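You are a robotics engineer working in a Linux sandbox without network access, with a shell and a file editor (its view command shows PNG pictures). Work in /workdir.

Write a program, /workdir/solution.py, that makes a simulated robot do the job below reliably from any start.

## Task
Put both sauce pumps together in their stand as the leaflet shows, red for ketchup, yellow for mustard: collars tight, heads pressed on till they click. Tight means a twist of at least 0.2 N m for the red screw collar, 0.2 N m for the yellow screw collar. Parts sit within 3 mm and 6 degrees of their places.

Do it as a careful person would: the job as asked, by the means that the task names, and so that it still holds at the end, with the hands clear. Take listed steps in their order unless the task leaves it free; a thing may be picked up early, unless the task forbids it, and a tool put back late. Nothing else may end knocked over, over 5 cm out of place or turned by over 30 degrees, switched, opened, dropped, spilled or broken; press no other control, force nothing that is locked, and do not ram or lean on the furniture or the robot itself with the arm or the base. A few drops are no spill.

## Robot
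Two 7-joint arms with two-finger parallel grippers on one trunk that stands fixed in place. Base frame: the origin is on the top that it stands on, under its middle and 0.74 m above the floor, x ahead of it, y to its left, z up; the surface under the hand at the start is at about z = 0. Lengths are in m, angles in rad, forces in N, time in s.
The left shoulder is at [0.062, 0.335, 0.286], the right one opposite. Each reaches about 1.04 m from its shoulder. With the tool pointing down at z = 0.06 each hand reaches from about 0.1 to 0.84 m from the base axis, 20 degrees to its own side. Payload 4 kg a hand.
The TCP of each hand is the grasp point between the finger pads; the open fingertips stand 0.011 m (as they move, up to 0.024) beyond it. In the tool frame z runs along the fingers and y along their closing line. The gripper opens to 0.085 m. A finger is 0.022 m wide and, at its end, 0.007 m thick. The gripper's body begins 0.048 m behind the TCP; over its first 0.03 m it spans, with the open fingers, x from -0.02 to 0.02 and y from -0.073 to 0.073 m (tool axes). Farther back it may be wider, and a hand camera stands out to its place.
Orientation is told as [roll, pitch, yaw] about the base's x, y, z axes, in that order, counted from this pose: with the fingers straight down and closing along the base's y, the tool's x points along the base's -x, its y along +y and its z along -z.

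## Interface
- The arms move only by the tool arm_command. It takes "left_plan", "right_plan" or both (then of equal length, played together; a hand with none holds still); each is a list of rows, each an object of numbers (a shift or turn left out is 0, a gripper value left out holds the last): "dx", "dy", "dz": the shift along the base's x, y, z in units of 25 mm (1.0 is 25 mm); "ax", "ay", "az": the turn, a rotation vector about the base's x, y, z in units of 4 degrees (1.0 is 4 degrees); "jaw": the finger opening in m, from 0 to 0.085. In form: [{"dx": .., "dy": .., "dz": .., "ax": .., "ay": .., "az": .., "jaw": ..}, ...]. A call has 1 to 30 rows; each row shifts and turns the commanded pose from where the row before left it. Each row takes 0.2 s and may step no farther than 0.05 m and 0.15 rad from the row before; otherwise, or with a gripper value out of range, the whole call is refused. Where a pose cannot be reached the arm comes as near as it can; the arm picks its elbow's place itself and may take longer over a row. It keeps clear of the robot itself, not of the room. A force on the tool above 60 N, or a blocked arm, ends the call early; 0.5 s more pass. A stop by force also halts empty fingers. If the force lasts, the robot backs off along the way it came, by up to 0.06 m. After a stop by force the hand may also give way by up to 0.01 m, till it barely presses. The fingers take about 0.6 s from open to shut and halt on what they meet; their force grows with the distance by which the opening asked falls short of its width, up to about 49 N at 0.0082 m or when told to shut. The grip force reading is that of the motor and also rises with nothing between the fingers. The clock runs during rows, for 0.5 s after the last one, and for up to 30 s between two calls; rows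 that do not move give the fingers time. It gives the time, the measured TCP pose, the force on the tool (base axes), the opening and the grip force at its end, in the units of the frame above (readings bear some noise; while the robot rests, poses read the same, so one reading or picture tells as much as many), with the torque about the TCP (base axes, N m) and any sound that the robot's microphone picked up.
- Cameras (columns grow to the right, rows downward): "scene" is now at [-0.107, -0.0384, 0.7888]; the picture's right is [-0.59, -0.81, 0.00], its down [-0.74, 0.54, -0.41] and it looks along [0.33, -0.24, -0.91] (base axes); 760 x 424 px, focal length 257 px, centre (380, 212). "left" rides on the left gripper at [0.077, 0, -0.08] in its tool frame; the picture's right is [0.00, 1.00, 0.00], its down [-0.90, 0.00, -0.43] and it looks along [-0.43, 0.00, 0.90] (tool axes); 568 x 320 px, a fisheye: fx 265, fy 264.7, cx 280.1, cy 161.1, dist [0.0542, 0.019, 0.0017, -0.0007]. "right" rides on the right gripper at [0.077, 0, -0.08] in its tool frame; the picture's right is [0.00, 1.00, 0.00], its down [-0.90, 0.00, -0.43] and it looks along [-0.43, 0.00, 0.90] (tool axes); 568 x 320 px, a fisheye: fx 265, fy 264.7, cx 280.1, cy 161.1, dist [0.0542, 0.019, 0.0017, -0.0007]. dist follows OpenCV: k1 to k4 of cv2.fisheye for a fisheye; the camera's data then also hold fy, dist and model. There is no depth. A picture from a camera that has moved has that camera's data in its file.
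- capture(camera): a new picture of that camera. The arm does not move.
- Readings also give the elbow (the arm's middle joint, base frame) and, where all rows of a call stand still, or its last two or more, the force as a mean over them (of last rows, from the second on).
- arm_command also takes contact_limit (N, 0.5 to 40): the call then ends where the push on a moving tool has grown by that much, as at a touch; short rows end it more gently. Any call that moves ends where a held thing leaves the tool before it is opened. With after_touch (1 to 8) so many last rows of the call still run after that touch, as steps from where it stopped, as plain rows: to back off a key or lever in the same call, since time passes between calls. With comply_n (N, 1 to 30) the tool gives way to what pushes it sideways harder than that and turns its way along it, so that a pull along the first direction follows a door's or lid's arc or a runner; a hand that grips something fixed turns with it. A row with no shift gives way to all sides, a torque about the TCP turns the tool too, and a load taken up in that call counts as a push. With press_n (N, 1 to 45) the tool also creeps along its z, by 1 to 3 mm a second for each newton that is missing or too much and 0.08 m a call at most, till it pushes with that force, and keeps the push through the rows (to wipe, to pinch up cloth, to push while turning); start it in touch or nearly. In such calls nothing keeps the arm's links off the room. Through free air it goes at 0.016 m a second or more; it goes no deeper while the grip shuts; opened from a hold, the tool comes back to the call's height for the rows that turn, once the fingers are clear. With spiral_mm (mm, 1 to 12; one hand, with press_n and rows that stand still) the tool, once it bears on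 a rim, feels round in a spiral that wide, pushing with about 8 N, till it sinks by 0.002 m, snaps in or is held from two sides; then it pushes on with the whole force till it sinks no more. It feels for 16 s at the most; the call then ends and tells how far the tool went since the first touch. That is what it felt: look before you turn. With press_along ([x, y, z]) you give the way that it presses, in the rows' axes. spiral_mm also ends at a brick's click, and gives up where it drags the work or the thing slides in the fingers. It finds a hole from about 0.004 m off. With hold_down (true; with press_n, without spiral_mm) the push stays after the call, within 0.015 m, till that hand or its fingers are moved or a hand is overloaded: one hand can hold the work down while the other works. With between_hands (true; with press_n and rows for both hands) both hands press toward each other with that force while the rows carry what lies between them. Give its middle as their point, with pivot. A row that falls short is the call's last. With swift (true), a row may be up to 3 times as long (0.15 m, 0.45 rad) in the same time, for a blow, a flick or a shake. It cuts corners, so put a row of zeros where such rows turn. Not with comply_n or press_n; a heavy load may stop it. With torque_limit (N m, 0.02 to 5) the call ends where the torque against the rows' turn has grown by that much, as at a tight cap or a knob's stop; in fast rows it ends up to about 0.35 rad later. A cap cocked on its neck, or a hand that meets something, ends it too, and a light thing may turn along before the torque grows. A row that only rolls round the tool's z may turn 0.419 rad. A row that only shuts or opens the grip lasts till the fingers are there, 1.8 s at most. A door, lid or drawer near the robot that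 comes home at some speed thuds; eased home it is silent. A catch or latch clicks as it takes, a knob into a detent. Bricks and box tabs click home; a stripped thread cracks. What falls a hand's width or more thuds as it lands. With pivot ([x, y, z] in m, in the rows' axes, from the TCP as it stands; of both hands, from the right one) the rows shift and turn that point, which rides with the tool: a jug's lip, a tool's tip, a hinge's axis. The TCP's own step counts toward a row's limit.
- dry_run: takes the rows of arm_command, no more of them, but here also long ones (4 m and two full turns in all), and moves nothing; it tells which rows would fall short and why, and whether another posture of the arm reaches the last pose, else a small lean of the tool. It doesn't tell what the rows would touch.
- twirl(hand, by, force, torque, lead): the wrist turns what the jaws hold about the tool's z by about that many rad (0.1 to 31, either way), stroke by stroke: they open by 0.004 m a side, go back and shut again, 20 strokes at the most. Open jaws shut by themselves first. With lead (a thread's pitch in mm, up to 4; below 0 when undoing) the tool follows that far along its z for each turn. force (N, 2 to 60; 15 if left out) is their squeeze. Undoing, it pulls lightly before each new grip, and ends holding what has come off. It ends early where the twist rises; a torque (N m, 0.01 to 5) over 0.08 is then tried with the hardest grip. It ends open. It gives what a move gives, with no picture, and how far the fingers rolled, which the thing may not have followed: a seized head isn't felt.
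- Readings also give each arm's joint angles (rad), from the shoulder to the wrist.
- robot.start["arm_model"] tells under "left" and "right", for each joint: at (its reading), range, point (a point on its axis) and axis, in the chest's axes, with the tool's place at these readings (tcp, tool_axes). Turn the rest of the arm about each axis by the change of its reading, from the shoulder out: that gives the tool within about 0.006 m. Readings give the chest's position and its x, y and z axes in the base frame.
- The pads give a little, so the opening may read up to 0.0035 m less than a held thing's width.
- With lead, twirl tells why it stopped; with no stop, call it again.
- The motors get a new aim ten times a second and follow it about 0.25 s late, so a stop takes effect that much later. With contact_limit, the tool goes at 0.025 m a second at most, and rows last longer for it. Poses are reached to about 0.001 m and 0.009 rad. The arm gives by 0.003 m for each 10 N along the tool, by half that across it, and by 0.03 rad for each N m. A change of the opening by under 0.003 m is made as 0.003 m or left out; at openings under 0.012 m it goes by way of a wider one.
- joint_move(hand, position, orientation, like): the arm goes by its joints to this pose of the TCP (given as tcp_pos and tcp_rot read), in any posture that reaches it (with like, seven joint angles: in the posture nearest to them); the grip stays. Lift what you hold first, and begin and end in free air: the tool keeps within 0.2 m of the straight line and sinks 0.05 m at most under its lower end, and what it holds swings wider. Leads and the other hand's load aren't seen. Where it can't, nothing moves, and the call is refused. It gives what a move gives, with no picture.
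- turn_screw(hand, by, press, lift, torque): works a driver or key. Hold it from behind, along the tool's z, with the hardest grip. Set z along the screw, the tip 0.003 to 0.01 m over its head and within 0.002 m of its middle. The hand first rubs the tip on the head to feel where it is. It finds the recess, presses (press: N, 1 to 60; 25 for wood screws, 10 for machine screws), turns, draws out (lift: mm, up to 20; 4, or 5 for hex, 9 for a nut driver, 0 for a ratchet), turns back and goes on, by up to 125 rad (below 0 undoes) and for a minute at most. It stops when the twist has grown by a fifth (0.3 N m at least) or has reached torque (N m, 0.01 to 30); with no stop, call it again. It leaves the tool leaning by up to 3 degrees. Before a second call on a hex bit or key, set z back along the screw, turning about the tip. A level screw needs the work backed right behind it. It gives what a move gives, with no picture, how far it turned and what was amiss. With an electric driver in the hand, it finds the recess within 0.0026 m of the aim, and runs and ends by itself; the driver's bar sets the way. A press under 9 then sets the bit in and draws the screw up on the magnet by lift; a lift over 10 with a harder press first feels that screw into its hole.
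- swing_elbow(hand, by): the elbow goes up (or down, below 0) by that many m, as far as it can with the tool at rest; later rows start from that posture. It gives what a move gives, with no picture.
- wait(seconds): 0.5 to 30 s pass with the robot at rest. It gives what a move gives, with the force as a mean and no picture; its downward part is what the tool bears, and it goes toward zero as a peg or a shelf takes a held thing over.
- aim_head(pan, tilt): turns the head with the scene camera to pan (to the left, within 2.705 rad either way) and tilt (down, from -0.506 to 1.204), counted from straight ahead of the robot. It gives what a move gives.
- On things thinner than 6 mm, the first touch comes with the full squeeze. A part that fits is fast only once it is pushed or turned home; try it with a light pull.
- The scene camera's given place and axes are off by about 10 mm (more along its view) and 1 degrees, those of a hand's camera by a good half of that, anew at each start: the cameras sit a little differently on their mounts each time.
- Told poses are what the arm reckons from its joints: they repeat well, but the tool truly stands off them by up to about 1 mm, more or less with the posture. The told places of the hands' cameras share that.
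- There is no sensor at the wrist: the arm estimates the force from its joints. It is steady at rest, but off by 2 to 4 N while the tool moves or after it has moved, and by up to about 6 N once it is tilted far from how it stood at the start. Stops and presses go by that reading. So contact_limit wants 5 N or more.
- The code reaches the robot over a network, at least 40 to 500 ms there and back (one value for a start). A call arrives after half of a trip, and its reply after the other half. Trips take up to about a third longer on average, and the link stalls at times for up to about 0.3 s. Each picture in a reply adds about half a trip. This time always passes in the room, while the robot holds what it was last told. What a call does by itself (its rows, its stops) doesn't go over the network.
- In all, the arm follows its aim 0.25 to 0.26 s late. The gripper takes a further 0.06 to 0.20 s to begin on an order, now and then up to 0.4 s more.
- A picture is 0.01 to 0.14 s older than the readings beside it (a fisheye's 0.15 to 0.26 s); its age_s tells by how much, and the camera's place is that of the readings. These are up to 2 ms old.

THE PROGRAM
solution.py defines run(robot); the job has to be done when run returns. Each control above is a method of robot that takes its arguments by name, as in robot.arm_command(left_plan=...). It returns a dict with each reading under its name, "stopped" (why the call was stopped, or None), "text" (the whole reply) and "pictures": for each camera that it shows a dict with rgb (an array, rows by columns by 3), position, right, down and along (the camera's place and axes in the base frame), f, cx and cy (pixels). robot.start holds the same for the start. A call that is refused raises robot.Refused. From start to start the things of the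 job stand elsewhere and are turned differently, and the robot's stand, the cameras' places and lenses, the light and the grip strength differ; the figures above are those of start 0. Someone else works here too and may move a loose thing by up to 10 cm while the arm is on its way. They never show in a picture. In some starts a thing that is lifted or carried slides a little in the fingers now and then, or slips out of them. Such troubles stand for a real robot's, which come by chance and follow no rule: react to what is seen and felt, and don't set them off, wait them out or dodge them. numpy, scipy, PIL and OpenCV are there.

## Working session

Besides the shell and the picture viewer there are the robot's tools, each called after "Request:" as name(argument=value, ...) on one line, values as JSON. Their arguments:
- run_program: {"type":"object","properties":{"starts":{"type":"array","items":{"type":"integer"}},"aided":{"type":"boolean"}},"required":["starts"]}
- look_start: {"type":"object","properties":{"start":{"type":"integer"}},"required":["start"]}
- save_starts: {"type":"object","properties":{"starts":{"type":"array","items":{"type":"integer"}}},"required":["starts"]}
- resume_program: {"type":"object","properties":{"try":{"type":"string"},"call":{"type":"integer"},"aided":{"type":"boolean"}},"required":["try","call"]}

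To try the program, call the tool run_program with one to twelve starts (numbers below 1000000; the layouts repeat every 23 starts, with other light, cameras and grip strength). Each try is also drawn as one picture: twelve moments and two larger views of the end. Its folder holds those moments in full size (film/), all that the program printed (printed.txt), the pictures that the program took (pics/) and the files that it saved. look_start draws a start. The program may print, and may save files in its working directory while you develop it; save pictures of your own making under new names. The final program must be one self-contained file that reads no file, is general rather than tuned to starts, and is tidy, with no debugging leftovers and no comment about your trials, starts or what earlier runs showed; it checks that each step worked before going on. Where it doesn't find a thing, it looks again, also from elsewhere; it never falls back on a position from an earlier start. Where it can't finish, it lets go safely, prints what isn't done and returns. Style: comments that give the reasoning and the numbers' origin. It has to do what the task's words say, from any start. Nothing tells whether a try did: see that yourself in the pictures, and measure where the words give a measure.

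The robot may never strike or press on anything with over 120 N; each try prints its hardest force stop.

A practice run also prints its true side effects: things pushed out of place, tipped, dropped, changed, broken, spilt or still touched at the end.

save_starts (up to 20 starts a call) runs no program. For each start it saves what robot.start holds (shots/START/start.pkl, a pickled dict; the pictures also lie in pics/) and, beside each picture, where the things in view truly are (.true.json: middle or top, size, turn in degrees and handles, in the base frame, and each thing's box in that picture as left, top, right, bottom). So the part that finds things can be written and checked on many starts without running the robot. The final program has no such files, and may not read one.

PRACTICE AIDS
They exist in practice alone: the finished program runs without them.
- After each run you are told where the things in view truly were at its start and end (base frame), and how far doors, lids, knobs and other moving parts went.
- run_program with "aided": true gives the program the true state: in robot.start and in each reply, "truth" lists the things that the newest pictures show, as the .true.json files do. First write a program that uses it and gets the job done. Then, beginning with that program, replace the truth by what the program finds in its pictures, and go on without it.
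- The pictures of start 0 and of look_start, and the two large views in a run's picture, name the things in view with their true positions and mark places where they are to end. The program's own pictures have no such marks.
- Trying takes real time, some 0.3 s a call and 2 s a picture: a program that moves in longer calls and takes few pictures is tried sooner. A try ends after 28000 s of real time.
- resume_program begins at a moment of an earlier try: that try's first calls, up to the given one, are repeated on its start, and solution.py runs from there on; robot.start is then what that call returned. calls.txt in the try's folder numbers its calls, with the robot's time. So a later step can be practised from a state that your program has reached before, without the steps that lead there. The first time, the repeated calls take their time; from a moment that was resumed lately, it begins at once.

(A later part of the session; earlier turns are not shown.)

```bash
cd /workdir && cat src/80_job.py | sed -n 1,420p
```

```text
# ---------------------------------------------------------------- the job

# The leaflet's steps, in its order: each part with its host, the height of the host's mouth, and what else a Place
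# takes. The pushes stay well under the 40 N that the fingers hold along their pads.
STEPS = {JAR: (STAND, 60.3, dict(depth=54.3, lean=45)),
         LID: (JAR, 100, dict(depth=6, lean=30, push=20)),
         BARREL: (LID, 25, dict(depth=111, drop=20)),
         BALL: (BARREL, 113, dict(depth=60, drop=68, lean=60)),
         SPRING: (BARREL, 113, dict(depth=58, drop=46)),
         PLUNGER: (BARREL, 113, dict(depth=18, push=22)),
         COLLAR: (PLUNGER, 66, dict(depth=38, skirt=18, lean=30)),
         HEAD: (PLUNGER, 66, dict(depth=12, lean=15, push=27))}
TOUCH = 7  # N: a moving arm's force reading is off by up to 4
RUB = 16  # N: more than a piston or a head rubs with, and too little to tip it in the fingers if it bears on a rim
DRAG = 12  # N: far above a jar's weight even if the reading is 6 too high, as it may be with a leaning tool
PITCH = 3  # mm; a collar goes down two turns
TWIST = 0.35  # N m: the 0.2 asked for, and room for the error of a torque that is reckoned from the joints
GRIPPED = np.r_[0.8 * MM, 0.8 * MM, 0.3 * MM, 0.6 * DEG, 0.7 * DEG, 2 * DEG]  # how far a part sits off, in tool axes
SLID = np.r_[5 * MM, 0.8 * MM, 6 * MM, 1 * DEG, 4 * DEG, 8 * DEG]
STEM_TOP = 175  # mm over the counter: the sum of the heights above, less the depths
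OVER_PUMPS = 0.21  # a finished pump is 0.193 m high
ATTEMPTS = 8


def entered(off, place):
    """Whether a part that is so far off its place has at least passed the mouth."""
    return np.hypot(*off.p[:2]) < 0.006 and off.p[2] < place.depth - 0.003 and off.tilt < 12 * DEG


def seated(off):
    """Whether it sits in its place: one that doesn't stands high, aslant or far aside."""
    return np.hypot(*off.p[:2]) < 0.004 and off.p[2] < 0.0025 and off.tilt < 5 * DEG


class Job:
    def __init__(self, robot):
        self.cell = Cell(robot)
        self.counter = Counter(self.cell)
        self.stand = None
        self.pumps = self.counter.pumps
        self.finished = {sauce: [] for sauce in SAUCES}  # the kinds whose steps are done
        self.clicked = set()  # the heads that were heard to snap on
        self.doubted = {}  # where things were when a picture failed to show them, during this step
        self.surprising = set()  # the parts that a close picture has placed elsewhere, during this step

    @property
    def built(self):
        return [self.stand, *(part for pump in self.pumps.values() for part in pump.values())]

    @property
    def loose(self):
        return [thing for thing in self.counter.movable() if thing.kind in STEPS]

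    def place_of(self, kind, sauce):
        host, height, fitting = STEPS[kind]
        if kind is JAR:
            return Place(self.stand, (BAY_X[sauce], 0, height), **fitting)
        yaw = self.stand.pose.yaw if kind is HEAD else None  # the spouts point to the labels' side
        return Place(self.pumps[sauce][host], (0, 0, height), **fitting, yaw=yaw)

    def final_place(self, kind, sauce):
        """A pump's play in its bay and its plunger's lean add up to over 3 mm, so a head is set by the stand itself."""
        if kind is HEAD:
            return Place(self.stand, (BAY_X[sauce], 0, STEM_TOP), **STEPS[HEAD][2])
        return self.place_of(kind, sauce)

    def places_aside(self, part, drop=0, lying=False):
        """Places to put a part down. A ball would roll and a barrel topple, so they go to the boards or lie down."""
        places, rest = [], part.kind.rests[lying or part.kind is BARREL]
        if part.kind in (BARREL, BALL):
            spot, depth = (SOCKET, 30) if part.kind is BARREL else (TEE, 0)
            places = [Place(board, mouth, depth) for board, mouth in on_boards(spot, self.cell.things)]
            places = [place for place in places if overlap(part.at(place.pose), self.loose) < -0.003]
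        if part.kind is BALL or places and not part.pose.lies:
            return places
        hands = [hand for hand in self.cell.hands if hand.load is part] or self.cell.hands
        spots = {tuple(spot) for hand in hands for spot in self.counter.free_spots(part, self.stand.pose.p, hand)}
        yaws = np.arange(0, 360 / max(part.kind.symmetry, 1), 45) if part.kind.symmetry or rest.lies else [0]
        return places + [Place(Thing(part.kind, Pose.flat(*spot, yaw * DEG)), (0, 0, 0), 0, drop=drop, rest=rest)
                         for spot in sorted(spots) for yaw in yaws]

    # ---- taking a part

    def watch(self, part, view):
        """Make sure that the part is where it was, and that nothing near it has been moved."""
        near = [thing for thing in self.counter.movable() if 0 < np.linalg.norm(thing.middle - part.middle) < 0.2]
        strays = self.counter.strays(near, [view]) + ([] if self.counter.review(part, [view]) else [part])
        # What has been looked for and found again in the same place just doesn't show from here.
        strays = [thing for thing in strays
                  if thing not in self.doubted or np.linalg.norm(self.doubted[thing] - thing.middle) > 0.004]
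        for thing in strays:
            self.doubted[thing] = thing.middle
            self.counter.lose(thing)
        if strays:
            raise Trouble(f"the {' and the '.join(map(str, strays))} is not where it was")

    def come_down(self, visit, look):
        """Bring the open fingers round a part. `look` refits the part to a picture, at each of three heights."""
        hand, part = visit.hand, visit.part
        hand.other.park()
        hand.jaw(OPEN)
        hand.travel(visit.posture, visit.top)
        planned, relative = part.at(part.pose), part.pose.inverse() @ visit.tool
        top = visit.top.p[2] - visit.tool.p[2]
        # The fingers stay wide open, out of the picture, till they near the part's top or anything else.
        over = part.skin[:, 2].max() + 0.015 - visit.tool.p[2] - (gripper(OPEN) @ np.r_[visit.tool.R[2], -1]).min()
        narrowing = np.vstack([gripper(gap) for gap in np.linspace(OPEN, visit.opening, 4)])
        while over < top and clearance(placed(narrowing, visit.tool.shifted(over * EZ)), self.cell.things) < 0.012:
            over += 0.005

        def tool(rise):
            look(part, hand.look())
            if np.linalg.norm(part.middle - planned.middle) > 0.005 or part.pose.apart(planned.pose)[1] > 8 * DEG:
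                if part in self.surprising:  # single pictures disagree about it, so it needs a look from all round
                    self.counter.lose(part)
                self.surprising ^= {part}
                raise Trouble(f"the {part} lies otherwise than it seemed from afar")
            return (part.pose @ relative).shifted(rise * EZ + (rise > 0) * visit.entry * [1, 1, 0])

        if over < top - 0.025:
            hand.glide(tool(over))
        hand.glide(tool(min(over, top)), jaw=visit.opening)
        for offset in [visit.entry] * bool(visit.entry.any()) + [0]:
            goal = (part.pose @ relative).shifted(offset)
            if not hand.glide(goal, 0.025, contact_limit=8) and hand.pose.apart(goal)[0] > 0.002:
                raise Trouble(f"the fingers met something on their way to the {part}")
        hand.settle(tool(0))

    def take(self, visit):
        hand, part = visit.hand, visit.part
        part.pose = visit.tool @ visit.grip.tool.inverse()  # of its equivalent poses, the one that the grip means
        self.come_down(visit, self.watch)
        hand.jaw(0)
        self.counter.touched.add(part)
        if abs(hand.gap - visit.grip.width) > min(0.003, visit.grip.width / 2):
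            hand.jaw(max(visit.opening, hand.gap + LETTING_GO))
            self.counter.lose(part)
            raise Trouble(f"the fingers did not close on the {part} as they should")
        self.cell.things.remove(part)
        hold = hand.pose.inverse() @ part.pose
        centred = -(hold @ visit.grip.tool).p[1] * EY  # the fingers have pushed it to their middle
        hand.load, hand.hold, hand.width = part, hold.shifted(centred), hand.gap
        hand.glide(hand.aim.shifted(0.02 * EZ), 0.04)
        hand.glide(hand.aim.shifted((visit.top.p[2] - hand.aim.p[2]) * EZ))
        self.review_load(hand, hand.look())

    def review_load(self, hand, view):
        """Fit the part in the fingers; unless it is clearly seen to have slid, it is taken to sit firm."""
        tool, part = hand.pose, hand.load
        if part.kind in (BALL, SPRING):  # between the pads too little of them shows
            return
        pads, held = tool @ Pose((fingertip(hand.gap) - 0.008) * EZ), tool @ hand.hold

        def fitted(pose, slack, reaches, handicap):
            thing = part.at(pose)
            fit([([thing], slack, pads)], [view], self.cell.things, reaches)
            share, n = support(thing, [view], self.cell.things, 0.0015)  # so near, a camera's own error shows
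            return share * n / (n + 10) - handicap * (1 + 25 / (n + 1)), thing.pose

        def slid(swing, slide):
            """A looser fit always finds more edges, so it has to win by a margin."""
            start = held.turned(swing * DEG * tool.R[:, 1], pads.p).shifted(-slide * MM * EZ)
            return fitted(start, SLID, (12, 8, 5, 3, 2, 1.5), 0.1)

        options = [(0.2, held), fitted(held, GRIPPED, (6, 4, 2.5, 1.5, 1.5), 0)]
        if options[-1][0] < 0.8:
            options += [slid(swing, slide) for slide in (0, 6) for swing in (0, -8, 8)]
        if max(option[0] for option in options) < 0.5:
            options += [slid(swing, 0) for swing in (-26, -17, 17, 26)]
        hand.hold = tool.inverse() @ max(options, key=lambda option: option[0])[1]

    # ---- leaving a part

    def sight(self, host, views, *parts):
        """Copies of a host and of what is built with it, moved as one body to where these pictures show them.

        Working relative to these, the errors of arm and camera drop out. The `parts` may hide some of them.
        The stand is large enough to be sighted alone, and only it never shifts.
        """
        in_pump = host in self.built and host is not self.stand
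        body = [thing for thing in self.built if thing not in parts] if in_pump else [host]
        copies = {thing: thing.at(thing.pose) for thing in body}
        if host in self.cell.things:
            others = [*parts, *self.counter.others(*parts, *body)]
            fit([(list(copies.values()), spread(1.2, 0.4, 0.1, 0.3))], views, others, (5, 3, 2, 1.5))
        return copies

    def sight_host(self, host, views, *parts):
        """Where the host is in these pictures. It has some play in its own seat, and a plunger may lean."""
        copies = self.sight(host, views, *parts)
        if host in self.cell.things:
            others = [*parts, *(copies.get(thing, thing) for thing in self.counter.others(host, *parts))]
            play = spread(0.6, 0.1, 1 if host.kind is PLUNGER else 0.1, 0.4)
            fit([([copies[host]], play, Pose(copies[host].pose.p))], views, others, (4, 2.5, 1.5, 1.5))
        return copies[host]

    def leave(self, visit):
        """Carry the part to its place, put it in and let go."""
        hand, place, part = visit.hand, visit.place, visit.hand.load
        hand.travel(visit.posture, visit.top)
        seen, mouth = copy.copy(place), max(place.depth, visit.drop)

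        def tool(rise):
            pose = seen.pose_near(visit.tool @ hand.hold, part.kind)
            return pose.shifted(rise * EZ + (rise > 0) * seen.aside) @ hand.hold.inverse()

        for attempt in range(4):
            for rise in (0.025, 0.008)[attempt > 0:]:
                hand.glide(tool(mouth + rise))
                view = hand.look()
                self.review_load(hand, view)
                seen.host = self.sight_host(place.host, [view], part.at(hand.pose @ hand.hold))
            # A part that is let fall is let go at the height where the fingers have room, however it sits in them.
            goal = tool(0).shifted((visit.tool.p[2] - tool(0).p[2]) * EZ) if visit.drop else tool(0)
            if place.host.kind in (STAND, JAR) and place.depth:
                went_in = self.tip_in(hand, goal, place)
            else:
                hand.settle(tool(mouth + 0.005))
                went_in = self.lower(hand, goal, seen, visit.drop, spiral=4 + 1.5 * attempt)
            if went_in:
                break
        else:
            raise Trouble(f"the {part} does not go into its place")
        hand.load, part.pose = None, place.pose_near(hand.pose @ hand.hold, part.kind)
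        self.cell.things.append(part)
        hand.jaw(visit.opening)
        self.rise(hand, visit)

    def lower(self, hand, goal, place, drop, spiral):
        """Down to the goal, and slowest at the mouth, since a stop acts 0.25 s late. Returns whether the part is in."""
        aim = goal.shifted(-(0 if drop else MM) * EZ)
        inside = aim.shifted(max(place.depth - drop - 0.003, 0) * EZ + place.aside)
        if hand.glide(inside, 0.004, contact_limit=TOUCH) and inside.p[2] > aim.p[2]:
            hand.glide(aim, 0.01, contact_limit=TOUCH)

        def caught():
            """A loose part has to be home by now; a push fit only has to be past the mouth."""
            return hand.pose.p[2] - goal.p[2] > (place.depth - 0.0035 if place.push else 0.0025)

        if not place.depth:  # a part that hangs askew touches the counter early, and then settles by itself
            return hand.pose.p[2] - goal.p[2] < 0.012
        if place.push and caught():
            hand.push(RUB)
        for _ in range(0 if hand.load.kind is BALL else 2):  # a collar meets two rims
            height = hand.pose.p[2]
            if caught():
                hand.push(RUB if place.push else TOUCH + 3, spiral_mm=spiral)
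                hand.line_up(goal.p, 0.0012)  # the spiral drags the part aside within its play
            if height - hand.pose.p[2] < 0.002:
                break
        if caught():
            return False
        if place.push:
            hand.push(place.push)
            hand.line_up(goal.p)
        return True

    def tip_in(self, hand, goal, place):
        """A jar has 1.2 mm of play in its bay, a lid 0.5 mm on its jar, and both swing in the fingers on a rim.

        So one corner goes in first, well clear of the walls, and these then guide it. Returns whether it is in.
        """
        part, foot = goal @ hand.hold, hand.load.kind.solids[0]
        side, end = np.copysign(1, (hand.arm.shoulder - part.p) @ part.R[:, :2])  # the tool tips toward its shoulder
        corner = part((side * foot.a, end * foot.b, place.depth))

        def tool(across, along, down, roll, pitch):
            """Shifted toward the corner's two walls, in mm, and tipped about that corner, in degrees."""
            tipped = goal.shifted(place.depth * EZ).turned(part.R @ [-end * pitch, side * roll, 0] * DEG, corner)
            return tipped.shifted(part.R @ [side * across, end * along, -down] * MM)

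        hand.settle(tool(-3, -3, -5, 6, 3))  # the other corners are then 6 mm higher
        stages = [(-3, 2, 3.5, 6, 3), (-3, 1.5, 4, 6, 0), (2, 1.5, 4, 6, 0), (1.5, 1.5, 4.5, 0, 0),
                  (0.5, 0.5, min(place.depth / MM, 12), 0, 0)]
        way = [(tool(-3, -3, 3.5, 6, 3), 0.004, TOUCH), *((tool(*stage), 0.01, RUB) for stage in stages),
               (goal, 0.025, RUB)]
        for pose, speed, limit in way:
            if not hand.glide(pose, speed, contact_limit=limit):
                break
        if not place.push:
            return hand.pose.p[2] - goal.p[2] < place.depth / 2  # from there it slides home by its own weight
        if hand.pose.apart(goal)[1] > 2 * DEG:
            return False
        hand.push(place.push)
        return hand.pose.p[2] - goal.p[2] < 0.001  # with one rib on the rim, a lid's middle is 3 mm high

    def rise(self, hand, visit):
        hand.glide(hand.aim.shifted(0.015 * EZ), 0.03)
        hand.glide(hand.aim.shifted(max(visit.top.p[2] - hand.aim.p[2], 0) * EZ))

    def inspect(self, hand, part, place, count=2):
        """Look at a part from several sides. Returns its pose relative to its place; None if it isn't seen there."""
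        hand.jaw(OPEN)
        views = self.counter.look_round(hand, part.pose(part.kind.height * EZ), count, 0.2, (45, 30), [hand.look()])
        copies = self.sight(place.host, views, part)
        error = copies[place.host].pose @ place.host.pose.inverse()
        others = [copies.get(thing, thing) for thing in self.counter.others(part)]
        play = spread(0.8 if part.kind is PLUNGER else 1.5, 3, 3, 4)  # a piston stays in its bore, however it leans
        starts = [Pose()]
        if part.kind is LID:  # it may rest on the jar's rim with one of its ribs
            starts += [Pose(0.003 * EZ, turn(way * lean * DEG)) for lean in (3.3 * EX, 7 * EY) for way in (-1, 1)]
        options = [part.at(error @ part.pose @ start) for start in starts]
        for option in options:
            fit([([option], play, Pose(option.pose.p))], views, others, (8, 5, 3, 2, 1.5))
        shares = [support(option, views, others)[0] - 0.02 * (k > 0) for k, option in enumerate(options)]
        return (error @ place.pose).inverse() @ options[np.argmax(shares)].pose if max(shares) >= FOUND else None

    def check_bore(self, hand, part, barrel):
        """Make sure that a ball or a spring is in its barrel; in doubt, with the other camera too."""
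        for eye in (hand, hand.other):
            for view in self.counter.look_round(eye, barrel.pose(BARREL.height * EZ), 1, 0.16, (0.1, 3)):
                if shows_in_bore(part.kind, self.sight_host(barrel, [view]), view):
                    return
        self.counter.lose(part)
        raise Trouble(f"the {part} is not in the barrel")

    # ---- the steps

    def move(self, part, places, depth=0):
        """Bring a part to one of the places, or a step nearer to that. Returns the last visit if it got there."""
        planner = Planner(self.cell, part, self.loose)
        plan = planner.transfer(places) or not depth and planner.transfer(self.places_aside(part))
        drag = not plan and part.kind is JAR and abs(part.pose.R[2, 0]) > 0.8 and planner.drag(
            lambda shift: self.counter.is_safe(part.middle, shift))
        take, leave = plan or (drag[0] if drag else planner.first_half(), None)
        if not take and part.kind in (SPRING, PLUNGER) and part.pose.lies:  # first it has to get into the open
            take, leave = planner.transfer(self.places_aside(part, lying=True), end_grips(part.kind)) or (None, None)
        if not take:
            self.counter.lose(part)  # it may lie otherwise than it seemed
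            raise Trouble(f"no hand can move the {part}")
        blockers = take.blockers + (leave.blockers if leave else [])
        if blockers and depth < 2:  # of two parts that are in each other's way, one has to be nudged
            self.move(blockers[0], self.places_aside(blockers[0]), depth + 1)
            return None
        if drag:
            self.drag(*drag)
            return None
        self.take(take)
        far, angle = take.hand.hold.apart(take.grip.tool.inverse())
        if not leave:
            self.hand_over(take.hand)
            leave = self.way_to_leave(take.hand.other, self.places_aside(part))
        elif far > 0.004 or angle > 8 * DEG:
            leave = self.way_to_leave(take.hand, [leave.place])
        self.leave(leave)
        return leave if leave.place in places else None

    def drag(self, visit, way):
        """Slide a part along under the fingertips, which grip it better than the counter does."""
        hand, part = visit.hand, visit.part
        self.come_down(visit, self.watch)
        hand.push(DRAG)
        hand.push(DRAG, list(map(row, way, way[1:])))
        part.pose = hand.pose @ visit.grip.tool.inverse()
        self.counter.lose(part)
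        hand.jaw(OPEN)
        self.rise(hand, visit)

    def hand_over(self, giver):
        """Pass the load to the other hand in the air. That rights a part which lies so that no one grip can."""
        taker, part = giver.other, giver.load
        grip, offset, posture, waiting = Planner(self.cell, part, self.loose).meeting(giver)
        giver.travel(posture)
        planned = giver.hold
        self.review_load(giver, giver.look())  # it may have swung on being turned over
        far, angle = planned.apart(giver.hold)
        if far > 0.004 or angle > 8 * DEG:
            raise Trouble(f"the {part} has shifted in the fingers")
        goal = giver.pose @ giver.hold @ planned.inverse() @ offset
        taker.jaw(grip.width + TAKING[0][0])
        taker.travel(waiting, goal @ Pose(-WAITING * EZ))
        leaving = taker
        try:
            taker.glide(goal @ Pose(-0.05 * EZ))
            if taker.glide(goal, 0.015, contact_limit=8):
                taker.jaw(0)
            if abs(taker.gap - grip.width) > 0.003:
                raise Trouble(f"the other hand did not get hold of the {part}")
            giver.load, leaving = None, giver
            taker.load, taker.hold, taker.width = part, grip.tool.inverse(), taker.gap
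        finally:
            leaving.jaw(leaving.gap + TAKING[0][0] * (leaving is giver or leaving.gap < grip.width + 0.003))
            leaving.glide(leaving.aim @ Pose(-WAITING * EZ), 0.06)
        giver.park()
        self.review_load(taker, taker.look())

    def way_to_leave(self, hand, places):
        """A visit that suits the way in which the part now sits in the fingers."""
        planner, grip = Planner(self.cell, hand.load, self.loose), Grip(hand.hold.inverse(), hand.gap, proven=True)
        visit = planner.best_visit(hand, planner.leavings(grip, places), hand.joints)
        if not visit or visit.blockers:
            raise Trouble(f"the {hand.load} can't be put there as it is held")
        return visit

    def choose(self, kind, sauce):
        """The loose part for a step; of two alike the nearer."""
        for search in (self.counter.search_nearby, self.counter.search_everywhere):
            search()
            parts = [thing for thing in self.loose
                     if thing.kind is kind and (thing.colour == sauce or thing.colour not in SAUCES)]
            if parts:
                return min(parts, key=lambda part: np.linalg.norm(part.middle - self.stand.middle))
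        raise Trouble(f"no {kind.name} was found for the {sauce} pump")

    def clear_stand(self):
        """Put aside the parts that lie in the bays, or that the pumps would shut in."""
        pumps = [Thing(PUMP, self.place_of(JAR, sauce).pose) for sauce in SAUCES]
        for part in sorted(self.loose, key=lambda part: -part.kind.height):
            for _ in range(3):
                gap = -overlap(part, pumps)
                if part.kind is JAR or gap > 0.045:
                    break
                if gap > 0.002 and Planner(self.cell, part, self.loose, pumps).can_take():
                    break
                self.move(part, self.places_aside(part), 1)

    def put_in(self, kind, sauce):
        place = self.place_of(kind, sauce)
```

```bash
cd /workdir && cat src/80_job.py | sed -n 420,640p; cat src/00_head.py; cat dev/build.sh
```

```text
        place = self.place_of(kind, sauce)
        for _ in range(5):
            part = self.choose(kind, sauce)
            if visit := self.move(part, [place]):
                break
        else:
            raise Trouble(f"the {part} did not get to its place")
        if kind in (BALL, SPRING):
            self.check_bore(visit.hand, part, place.host)
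        else:
            self.check(visit.hand, part, self.final_place(kind, sauce))
        self.pumps[sauce][kind] = part

    def check(self, hand, part, place):
        """Make sure that a part is in its place, and note how it sits there. If it isn't, it counts as loose."""
        for count in (4,) if part.kind is HEAD else (2, 4):  # in doubt, and at a spout, look from all sides
            off = self.inspect(hand, part, place, count)
            if off and seated(off):
                break
        if off and part.kind in (PLUNGER, HEAD) and entered(off, place):  # these stay as they are left
            part.pose = place.pose @ off
        elif off and seated(off):  # no other part can lean, or has more than about 1.2 mm of play
            part.pose = place.pose @ Pose(off.p.clip(-0.0012, 0.0012) * [1, 1, 0], turn(off.yaw * EZ))
        else:
            for pump in self.pumps.values():
                if pump.get(part.kind) is part:
                    del pump[part.kind]
            if off:
                part.pose = place.pose @ off
            else:
                self.counter.lose(part)
            raise Trouble(f"the {part} does not sit in its place")

    def best_hand(self, part, visits):
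        """The best of these visits to a part that is in place, by either hand."""
        planner = Planner(self.cell, part, self.loose)
        visits = [planner.best_visit(hand, visits, hand.joints) for hand in self.cell.hands]
        visits = [visit for visit in visits if visit and not visit.blockers]
        if not visits:
            raise Trouble(f"no hand reaches the {part} from above")
        return min(visits, key=lambda visit: visit.cost + visit.seconds + 8 * visit.hand.parked)

    def over_pump(self, part):
        """Bring the open fingers, straight from above, round a part that is in place. Returns the visit."""
        planner = Planner(self.cell, part, self.loose)
        # A head swings between the pads when held by its cap; its spout is a lever.
        ways = list(side_grips(HEAD, 7, (16, 22), (11,), (90,), (-52,))) if part.kind is HEAD else grips(part.kind)
        best = min(grip.cost for grip in ways)
        ways = [grip for grip in ways if grip.cost < best + 0.5]
        visit = self.best_hand(part, [visit for grip in ways for visit in planner.takings(grip)])
        visit.part = part.at(part.pose)

        def look(thing, view):
            thing.pose = self.sight_host(part, [view]).pose

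        self.come_down(visit, look)
        return visit

    def tighten(self, sauce):
        collar = self.pumps[sauce][COLLAR]
        visit = self.over_pump(collar)
        hand = visit.hand
        reply = self.cell.call("twirl", hand=hand.name, by=20, lead=PITCH, torque=TWIST)
        hand.aim = hand.pose
        self.rise(hand, visit)
        seat = Place(self.pumps[sauce][LID], (0, 0, 25), 12)
        collar.pose = seat.pose
        off = self.inspect(hand, collar, seat)
        if off and not seated(off):
            collar.pose = seat.pose.shifted(off.p[2] * EZ)
        if "torque asked for" not in str(reply["stopped"]) or not off or not seated(off):
            raise Trouble(f"the {collar} is not tight")

    def press(self, head):
        """Push a head down with the shut fingertips, some 6 N at a time, till it snaps."""
        grip = Grip(Pose((0, 0, HEAD.height + 0.009 + fingertip(0)), TOOL_DOWN), 0)
        visits = [Visit(head, grip, head.pose @ turned @ grip.tool, 0, 0) for turned in equivalents(Pose(), COLLAR)]
        visit = self.best_hand(head, visits)
        hand = visit.hand
        hand.other.park()
        hand.travel(visit.posture, visit.top)
        hand.jaw(0)
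        hand.glide(visit.tool, 0.04)
        rest = hand.read("contact_force")[2]
        for _ in range(20):
            hand.rows([{"dz": -0.08}, {}, {}, {}])
            hand.aim = hand.aim.shifted(-0.002 * EZ)
            if "snap" in self.cell.heard or hand.read("contact_force")[2] - rest > 50:  # the robot stops at 60 N
                break
        self.rise(hand, visit)
        return hand

    def click(self, sauce):
        head, place = self.pumps[sauce][HEAD], self.final_place(HEAD, sauce)
        if "snap" not in self.cell.heard:
            self.check(self.press(head), head, place)
        if "snap" not in self.cell.heard or head.pose.p[2] - place.pose.p[2] > 0.003:
            self.cell.heard = ""
            raise Trouble(f"the {head} has not clicked home")
        self.clicked.add(head)

    def straighten(self, part, place):
        """Bring a plunger or a head into line. It isn't lifted: that would pull the barrel out."""
        for leeway in (1, 1.2, 1.4, 1.5):  # the widest still keeps within the task's 3 mm and 6 degrees
            off = place.pose_near(part.pose, part.kind).inverse() @ part.pose
            if part.kind is PLUNGER:  # its foot is centred by the bore
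                excess, high = Pose(R=off.R), off.p[2] / 0.002
                faults = [high]
            else:  # 1.7 degrees are 2 mm at the spout's tip
                excess, high = Pose(off.p * [1, 1, 0], off.R), 0
                faults = [np.hypot(*(off(point) - point)[:2]) / 0.0016 for point in (0 * EZ, HEAD.middle)]
                faults.append(np.arccos(off.R[1, 1].clip(-1, 1)) / (1.7 * DEG))
            if max(*faults, off.tilt / (3.5 * DEG)) < leeway:
                return
            visit = self.over_pump(part)
            hand, seen = visit.hand, visit.part.pose
            goal = seen @ excess.inverse() @ seen.inverse() @ hand.aim
            hand.jaw(0)
            hand.glide(goal, 0.005, contact_limit=25)
            if high > 0.75:
                hand.push(place.push + 6)
            hand.line_up(goal.p)
            hand.jaw(visit.opening)
            self.rise(hand, visit)
            part.pose = place.pose_near(part.pose, part.kind)
            self.check(hand, part, place)
        raise Trouble(f"the {part} does not stay in line")

    def step(self, kind, sauce):
        if kind is JAR:
            self.counter.search_nearby()
            self.clear_stand()
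        if kind not in self.pumps[sauce]:
            self.put_in(kind, sauce)
        part = self.pumps[sauce][kind]
        if kind is COLLAR:
            self.tighten(sauce)
        if kind is HEAD and part not in self.clicked:
            self.click(sauce)
        if kind in (PLUNGER, HEAD):
            place = self.final_place(kind, sauce)
            self.straighten(part, place)
            part.pose = place.pose_near(part.pose, kind)

    def set_down(self, hand):
        """The last resort: leave the load on a free spot just as it is held, and see afterward how it lies."""
        hand.check_load()
        R = hand.pose.R if hand.pose.axis[2] < -0.7 else TOOL_DOWN  # a level hand can't go down to the counter
        poses = [Pose(spot + (OVER_PUMPS + 0.12) * EZ, turn(yaw * DEG * EZ) @ R)
                 for spot in self.counter.free_spots(hand.load, self.stand.pose.p, hand) for yaw in range(0, 360, 45)]
        with contextlib.suppress(Trouble):
            hand.travel(*hand.best_of(poses, np.zeros(len(poses))))
        top = hand.aim
        hand.glide(top.shifted((hand.sag - top.p[2]) * EZ), 0.025, contact_limit=TOUCH)
        self.let_go(hand)
        hand.glide(top, 0.06)

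    def let_go(self, hand):
        """Open the fingers, without knowing where their load is going to lie."""
        part, hand.load = hand.load, None
        part.pose = hand.pose @ hand.hold
        self.counter.lose(part)
        hand.jaw(hand.gap + LETTING_GO)

    def withdraw(self):
        """After trouble: the hands go up, and put down what they still hold."""
        for hand in self.cell.hands:
            if hand.load and hand.dropped():
                self.let_go(hand)
            rise = OVER_PUMPS + hand.sag - hand.pose.p[2]
            if rise > 0:
                hand.aim = hand.pose
                hand.glide(hand.aim.shifted(rise * EZ), 0.06)
            with contextlib.suppress(Trouble):
                if hand.load:
                    self.leave(self.way_to_leave(hand, self.places_aside(hand.load, drop=8)))
            if hand.load:
                self.set_down(hand)

    def persist(self, name, action, *arguments):
        """Try an action till it works, each time from a safe state and a little differently. Returns whether it did."""
        self.doubted, self.surprising, self.cell.heard = {}, set(), ""
        for setbacks in range(ATTEMPTS):
            self.cell.setbacks = setbacks
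            try:
                self.withdraw()
                action(*arguments)
                return True
            except Trouble as trouble:
                print(f"{name}: {trouble}")
        return False

    def survey(self):
        self.stand = self.counter.survey()

    def stand_clear(self):
        for hand in self.cell.hands:
            hand.park()

    def run(self):
        """Each step for both pumps. One that fails gets a second turn, since the other may have cleared its way."""
        if not self.persist("survey", self.survey):
            return
        for number, kind in enumerate(STEPS):
            for sauce in 2 * SAUCES:
                if len(self.finished[sauce]) == number and self.persist(f"{sauce} {kind.name}", self.step, kind, sauce):
                    self.finished[sauce].append(kind)
        self.persist("standing clear", self.stand_clear)


def run(robot):
    job = Job(robot)
    job.run()
    for sauce, finished in job.finished.items():
        missing = [kind.name for kind in STEPS if kind not in finished]
        print(f"{sauce} pump: " + (f"not done: {', '.join(missing)}" if missing else "done"))
"""Assemble two sauce pumps in their stand."""
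import contextlib
import copy
import functools
import itertools

import cv2
import numpy as np
from scipy import ndimage
from scipy.spatial import Delaunay, cKDTree
from scipy.spatial.distance import cdist
from scipy.spatial.transform import Rotation

MM = 1e-3
DEG = np.pi / 180
EX, EY, EZ = np.eye(3)
TOOL_DOWN = np.diag([-1.0, 1.0, -1.0])  # the tool's axes at roll = pitch = yaw = 0
HANDS = ("left", "right")


# ---------------------------------------------------------------- small maths

def unit(v):
    v = np.asarray(v, float)
    return v / (np.linalg.norm(v, axis=-1, keepdims=True) + 1e-12)


def turn(vector):
    return Rotation.from_rotvec(vector).as_matrix()


def turn_vector(matrix):
    return Rotation.from_matrix(matrix).as_rotvec()


def turn_onto(a, b):
    """The smallest rotation that takes direction a to direction b."""
    axis = np.cross(a, b)
    if np.linalg.norm(axis) < 1e-9:
        axis = np.cross(a, [0.6, 0.8, 0.0] if abs(a[2]) > 0.5 else EZ)
    return turn(unit(axis) * np.arccos(np.clip(unit(a) @ unit(b), -1, 1)))


def roll_pitch_yaw(R):
    """Angles about the base's x, y and z; the roll makes up for whatever yaw is taken at a right-angled pitch."""
    yaw = np.arctan2(R[1, 0], R[0, 0])
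    R = turn(-yaw * EZ) @ R
    return [float(np.arctan2(-R[1, 2], R[1, 1])), float(np.arctan2(-R[2, 0], R[0, 0])), float(yaw)]


def orthonormal(matrix):
    u, _, vt = np.linalg.svd(matrix)
    return u @ vt


class Pose:
    """A rigid placement: origin p and axes (the columns of R)."""

    def __init__(self, p=(0, 0, 0), R=None):
        self.p = np.array(p, float)
        self.R = np.eye(3) if R is None else np.array(R, float)

    @staticmethod
    def flat(x, y, z=0.0, yaw=0.0):
        return Pose((x, y, z), turn(EZ * yaw))

    def __call__(self, points):
        return np.asarray(points, float) @ self.R.T + self.p

    def __matmul__(self, other):
        return Pose(self(other.p), self.R @ other.R)

    def local(self, points):
        return (np.asarray(points, float) - self.p) @ self.R

    def inverse(self):
        return Pose(-self.p @ self.R, self.R.T)

    def shifted(self, by):
        return Pose(self.p + by, self.R)

    def turned(self, vector, about=None):
        about = self.p if about is None else about
        R = turn(vector)
        return Pose(about + R @ (self.p - about), R @ self.R)

    def towards(self, other, share):
        R = turn(share * turn_vector(other.R @ self.R.T)) @ self.R
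        return Pose(self.p + share * (other.p - self.p), R)

    def apart(self, other):
        """Distance and angle to another pose."""
        return np.linalg.norm(other.p - self.p), np.linalg.norm(turn_vector(other.R @ self.R.T))

    @property
    def axis(self):
        return self.R[:, 2]

    @property
    def tilt(self):
        return np.arccos(np.clip(self.R[2, 2], -1, 1))

    @property
    def lies(self):
        return abs(self.R[2, 2]) < 0.5

    @property
    def yaw(self):
        return np.arctan2(self.R[1, 0] - self.R[0, 1], self.R[0, 0] + self.R[1, 1])

#!/bin/bash
# build.sh [final]  -> solution.py with (or without) the dev recorder and log
cd /workdir; if [ "$1" = final ]; then cat src/*.py > solution.py; else cat src/*.py dev/rec.py dev/log.py $2 > solution.py; fi; python3 -m py_compile solution.py && wc -l solution.py
```

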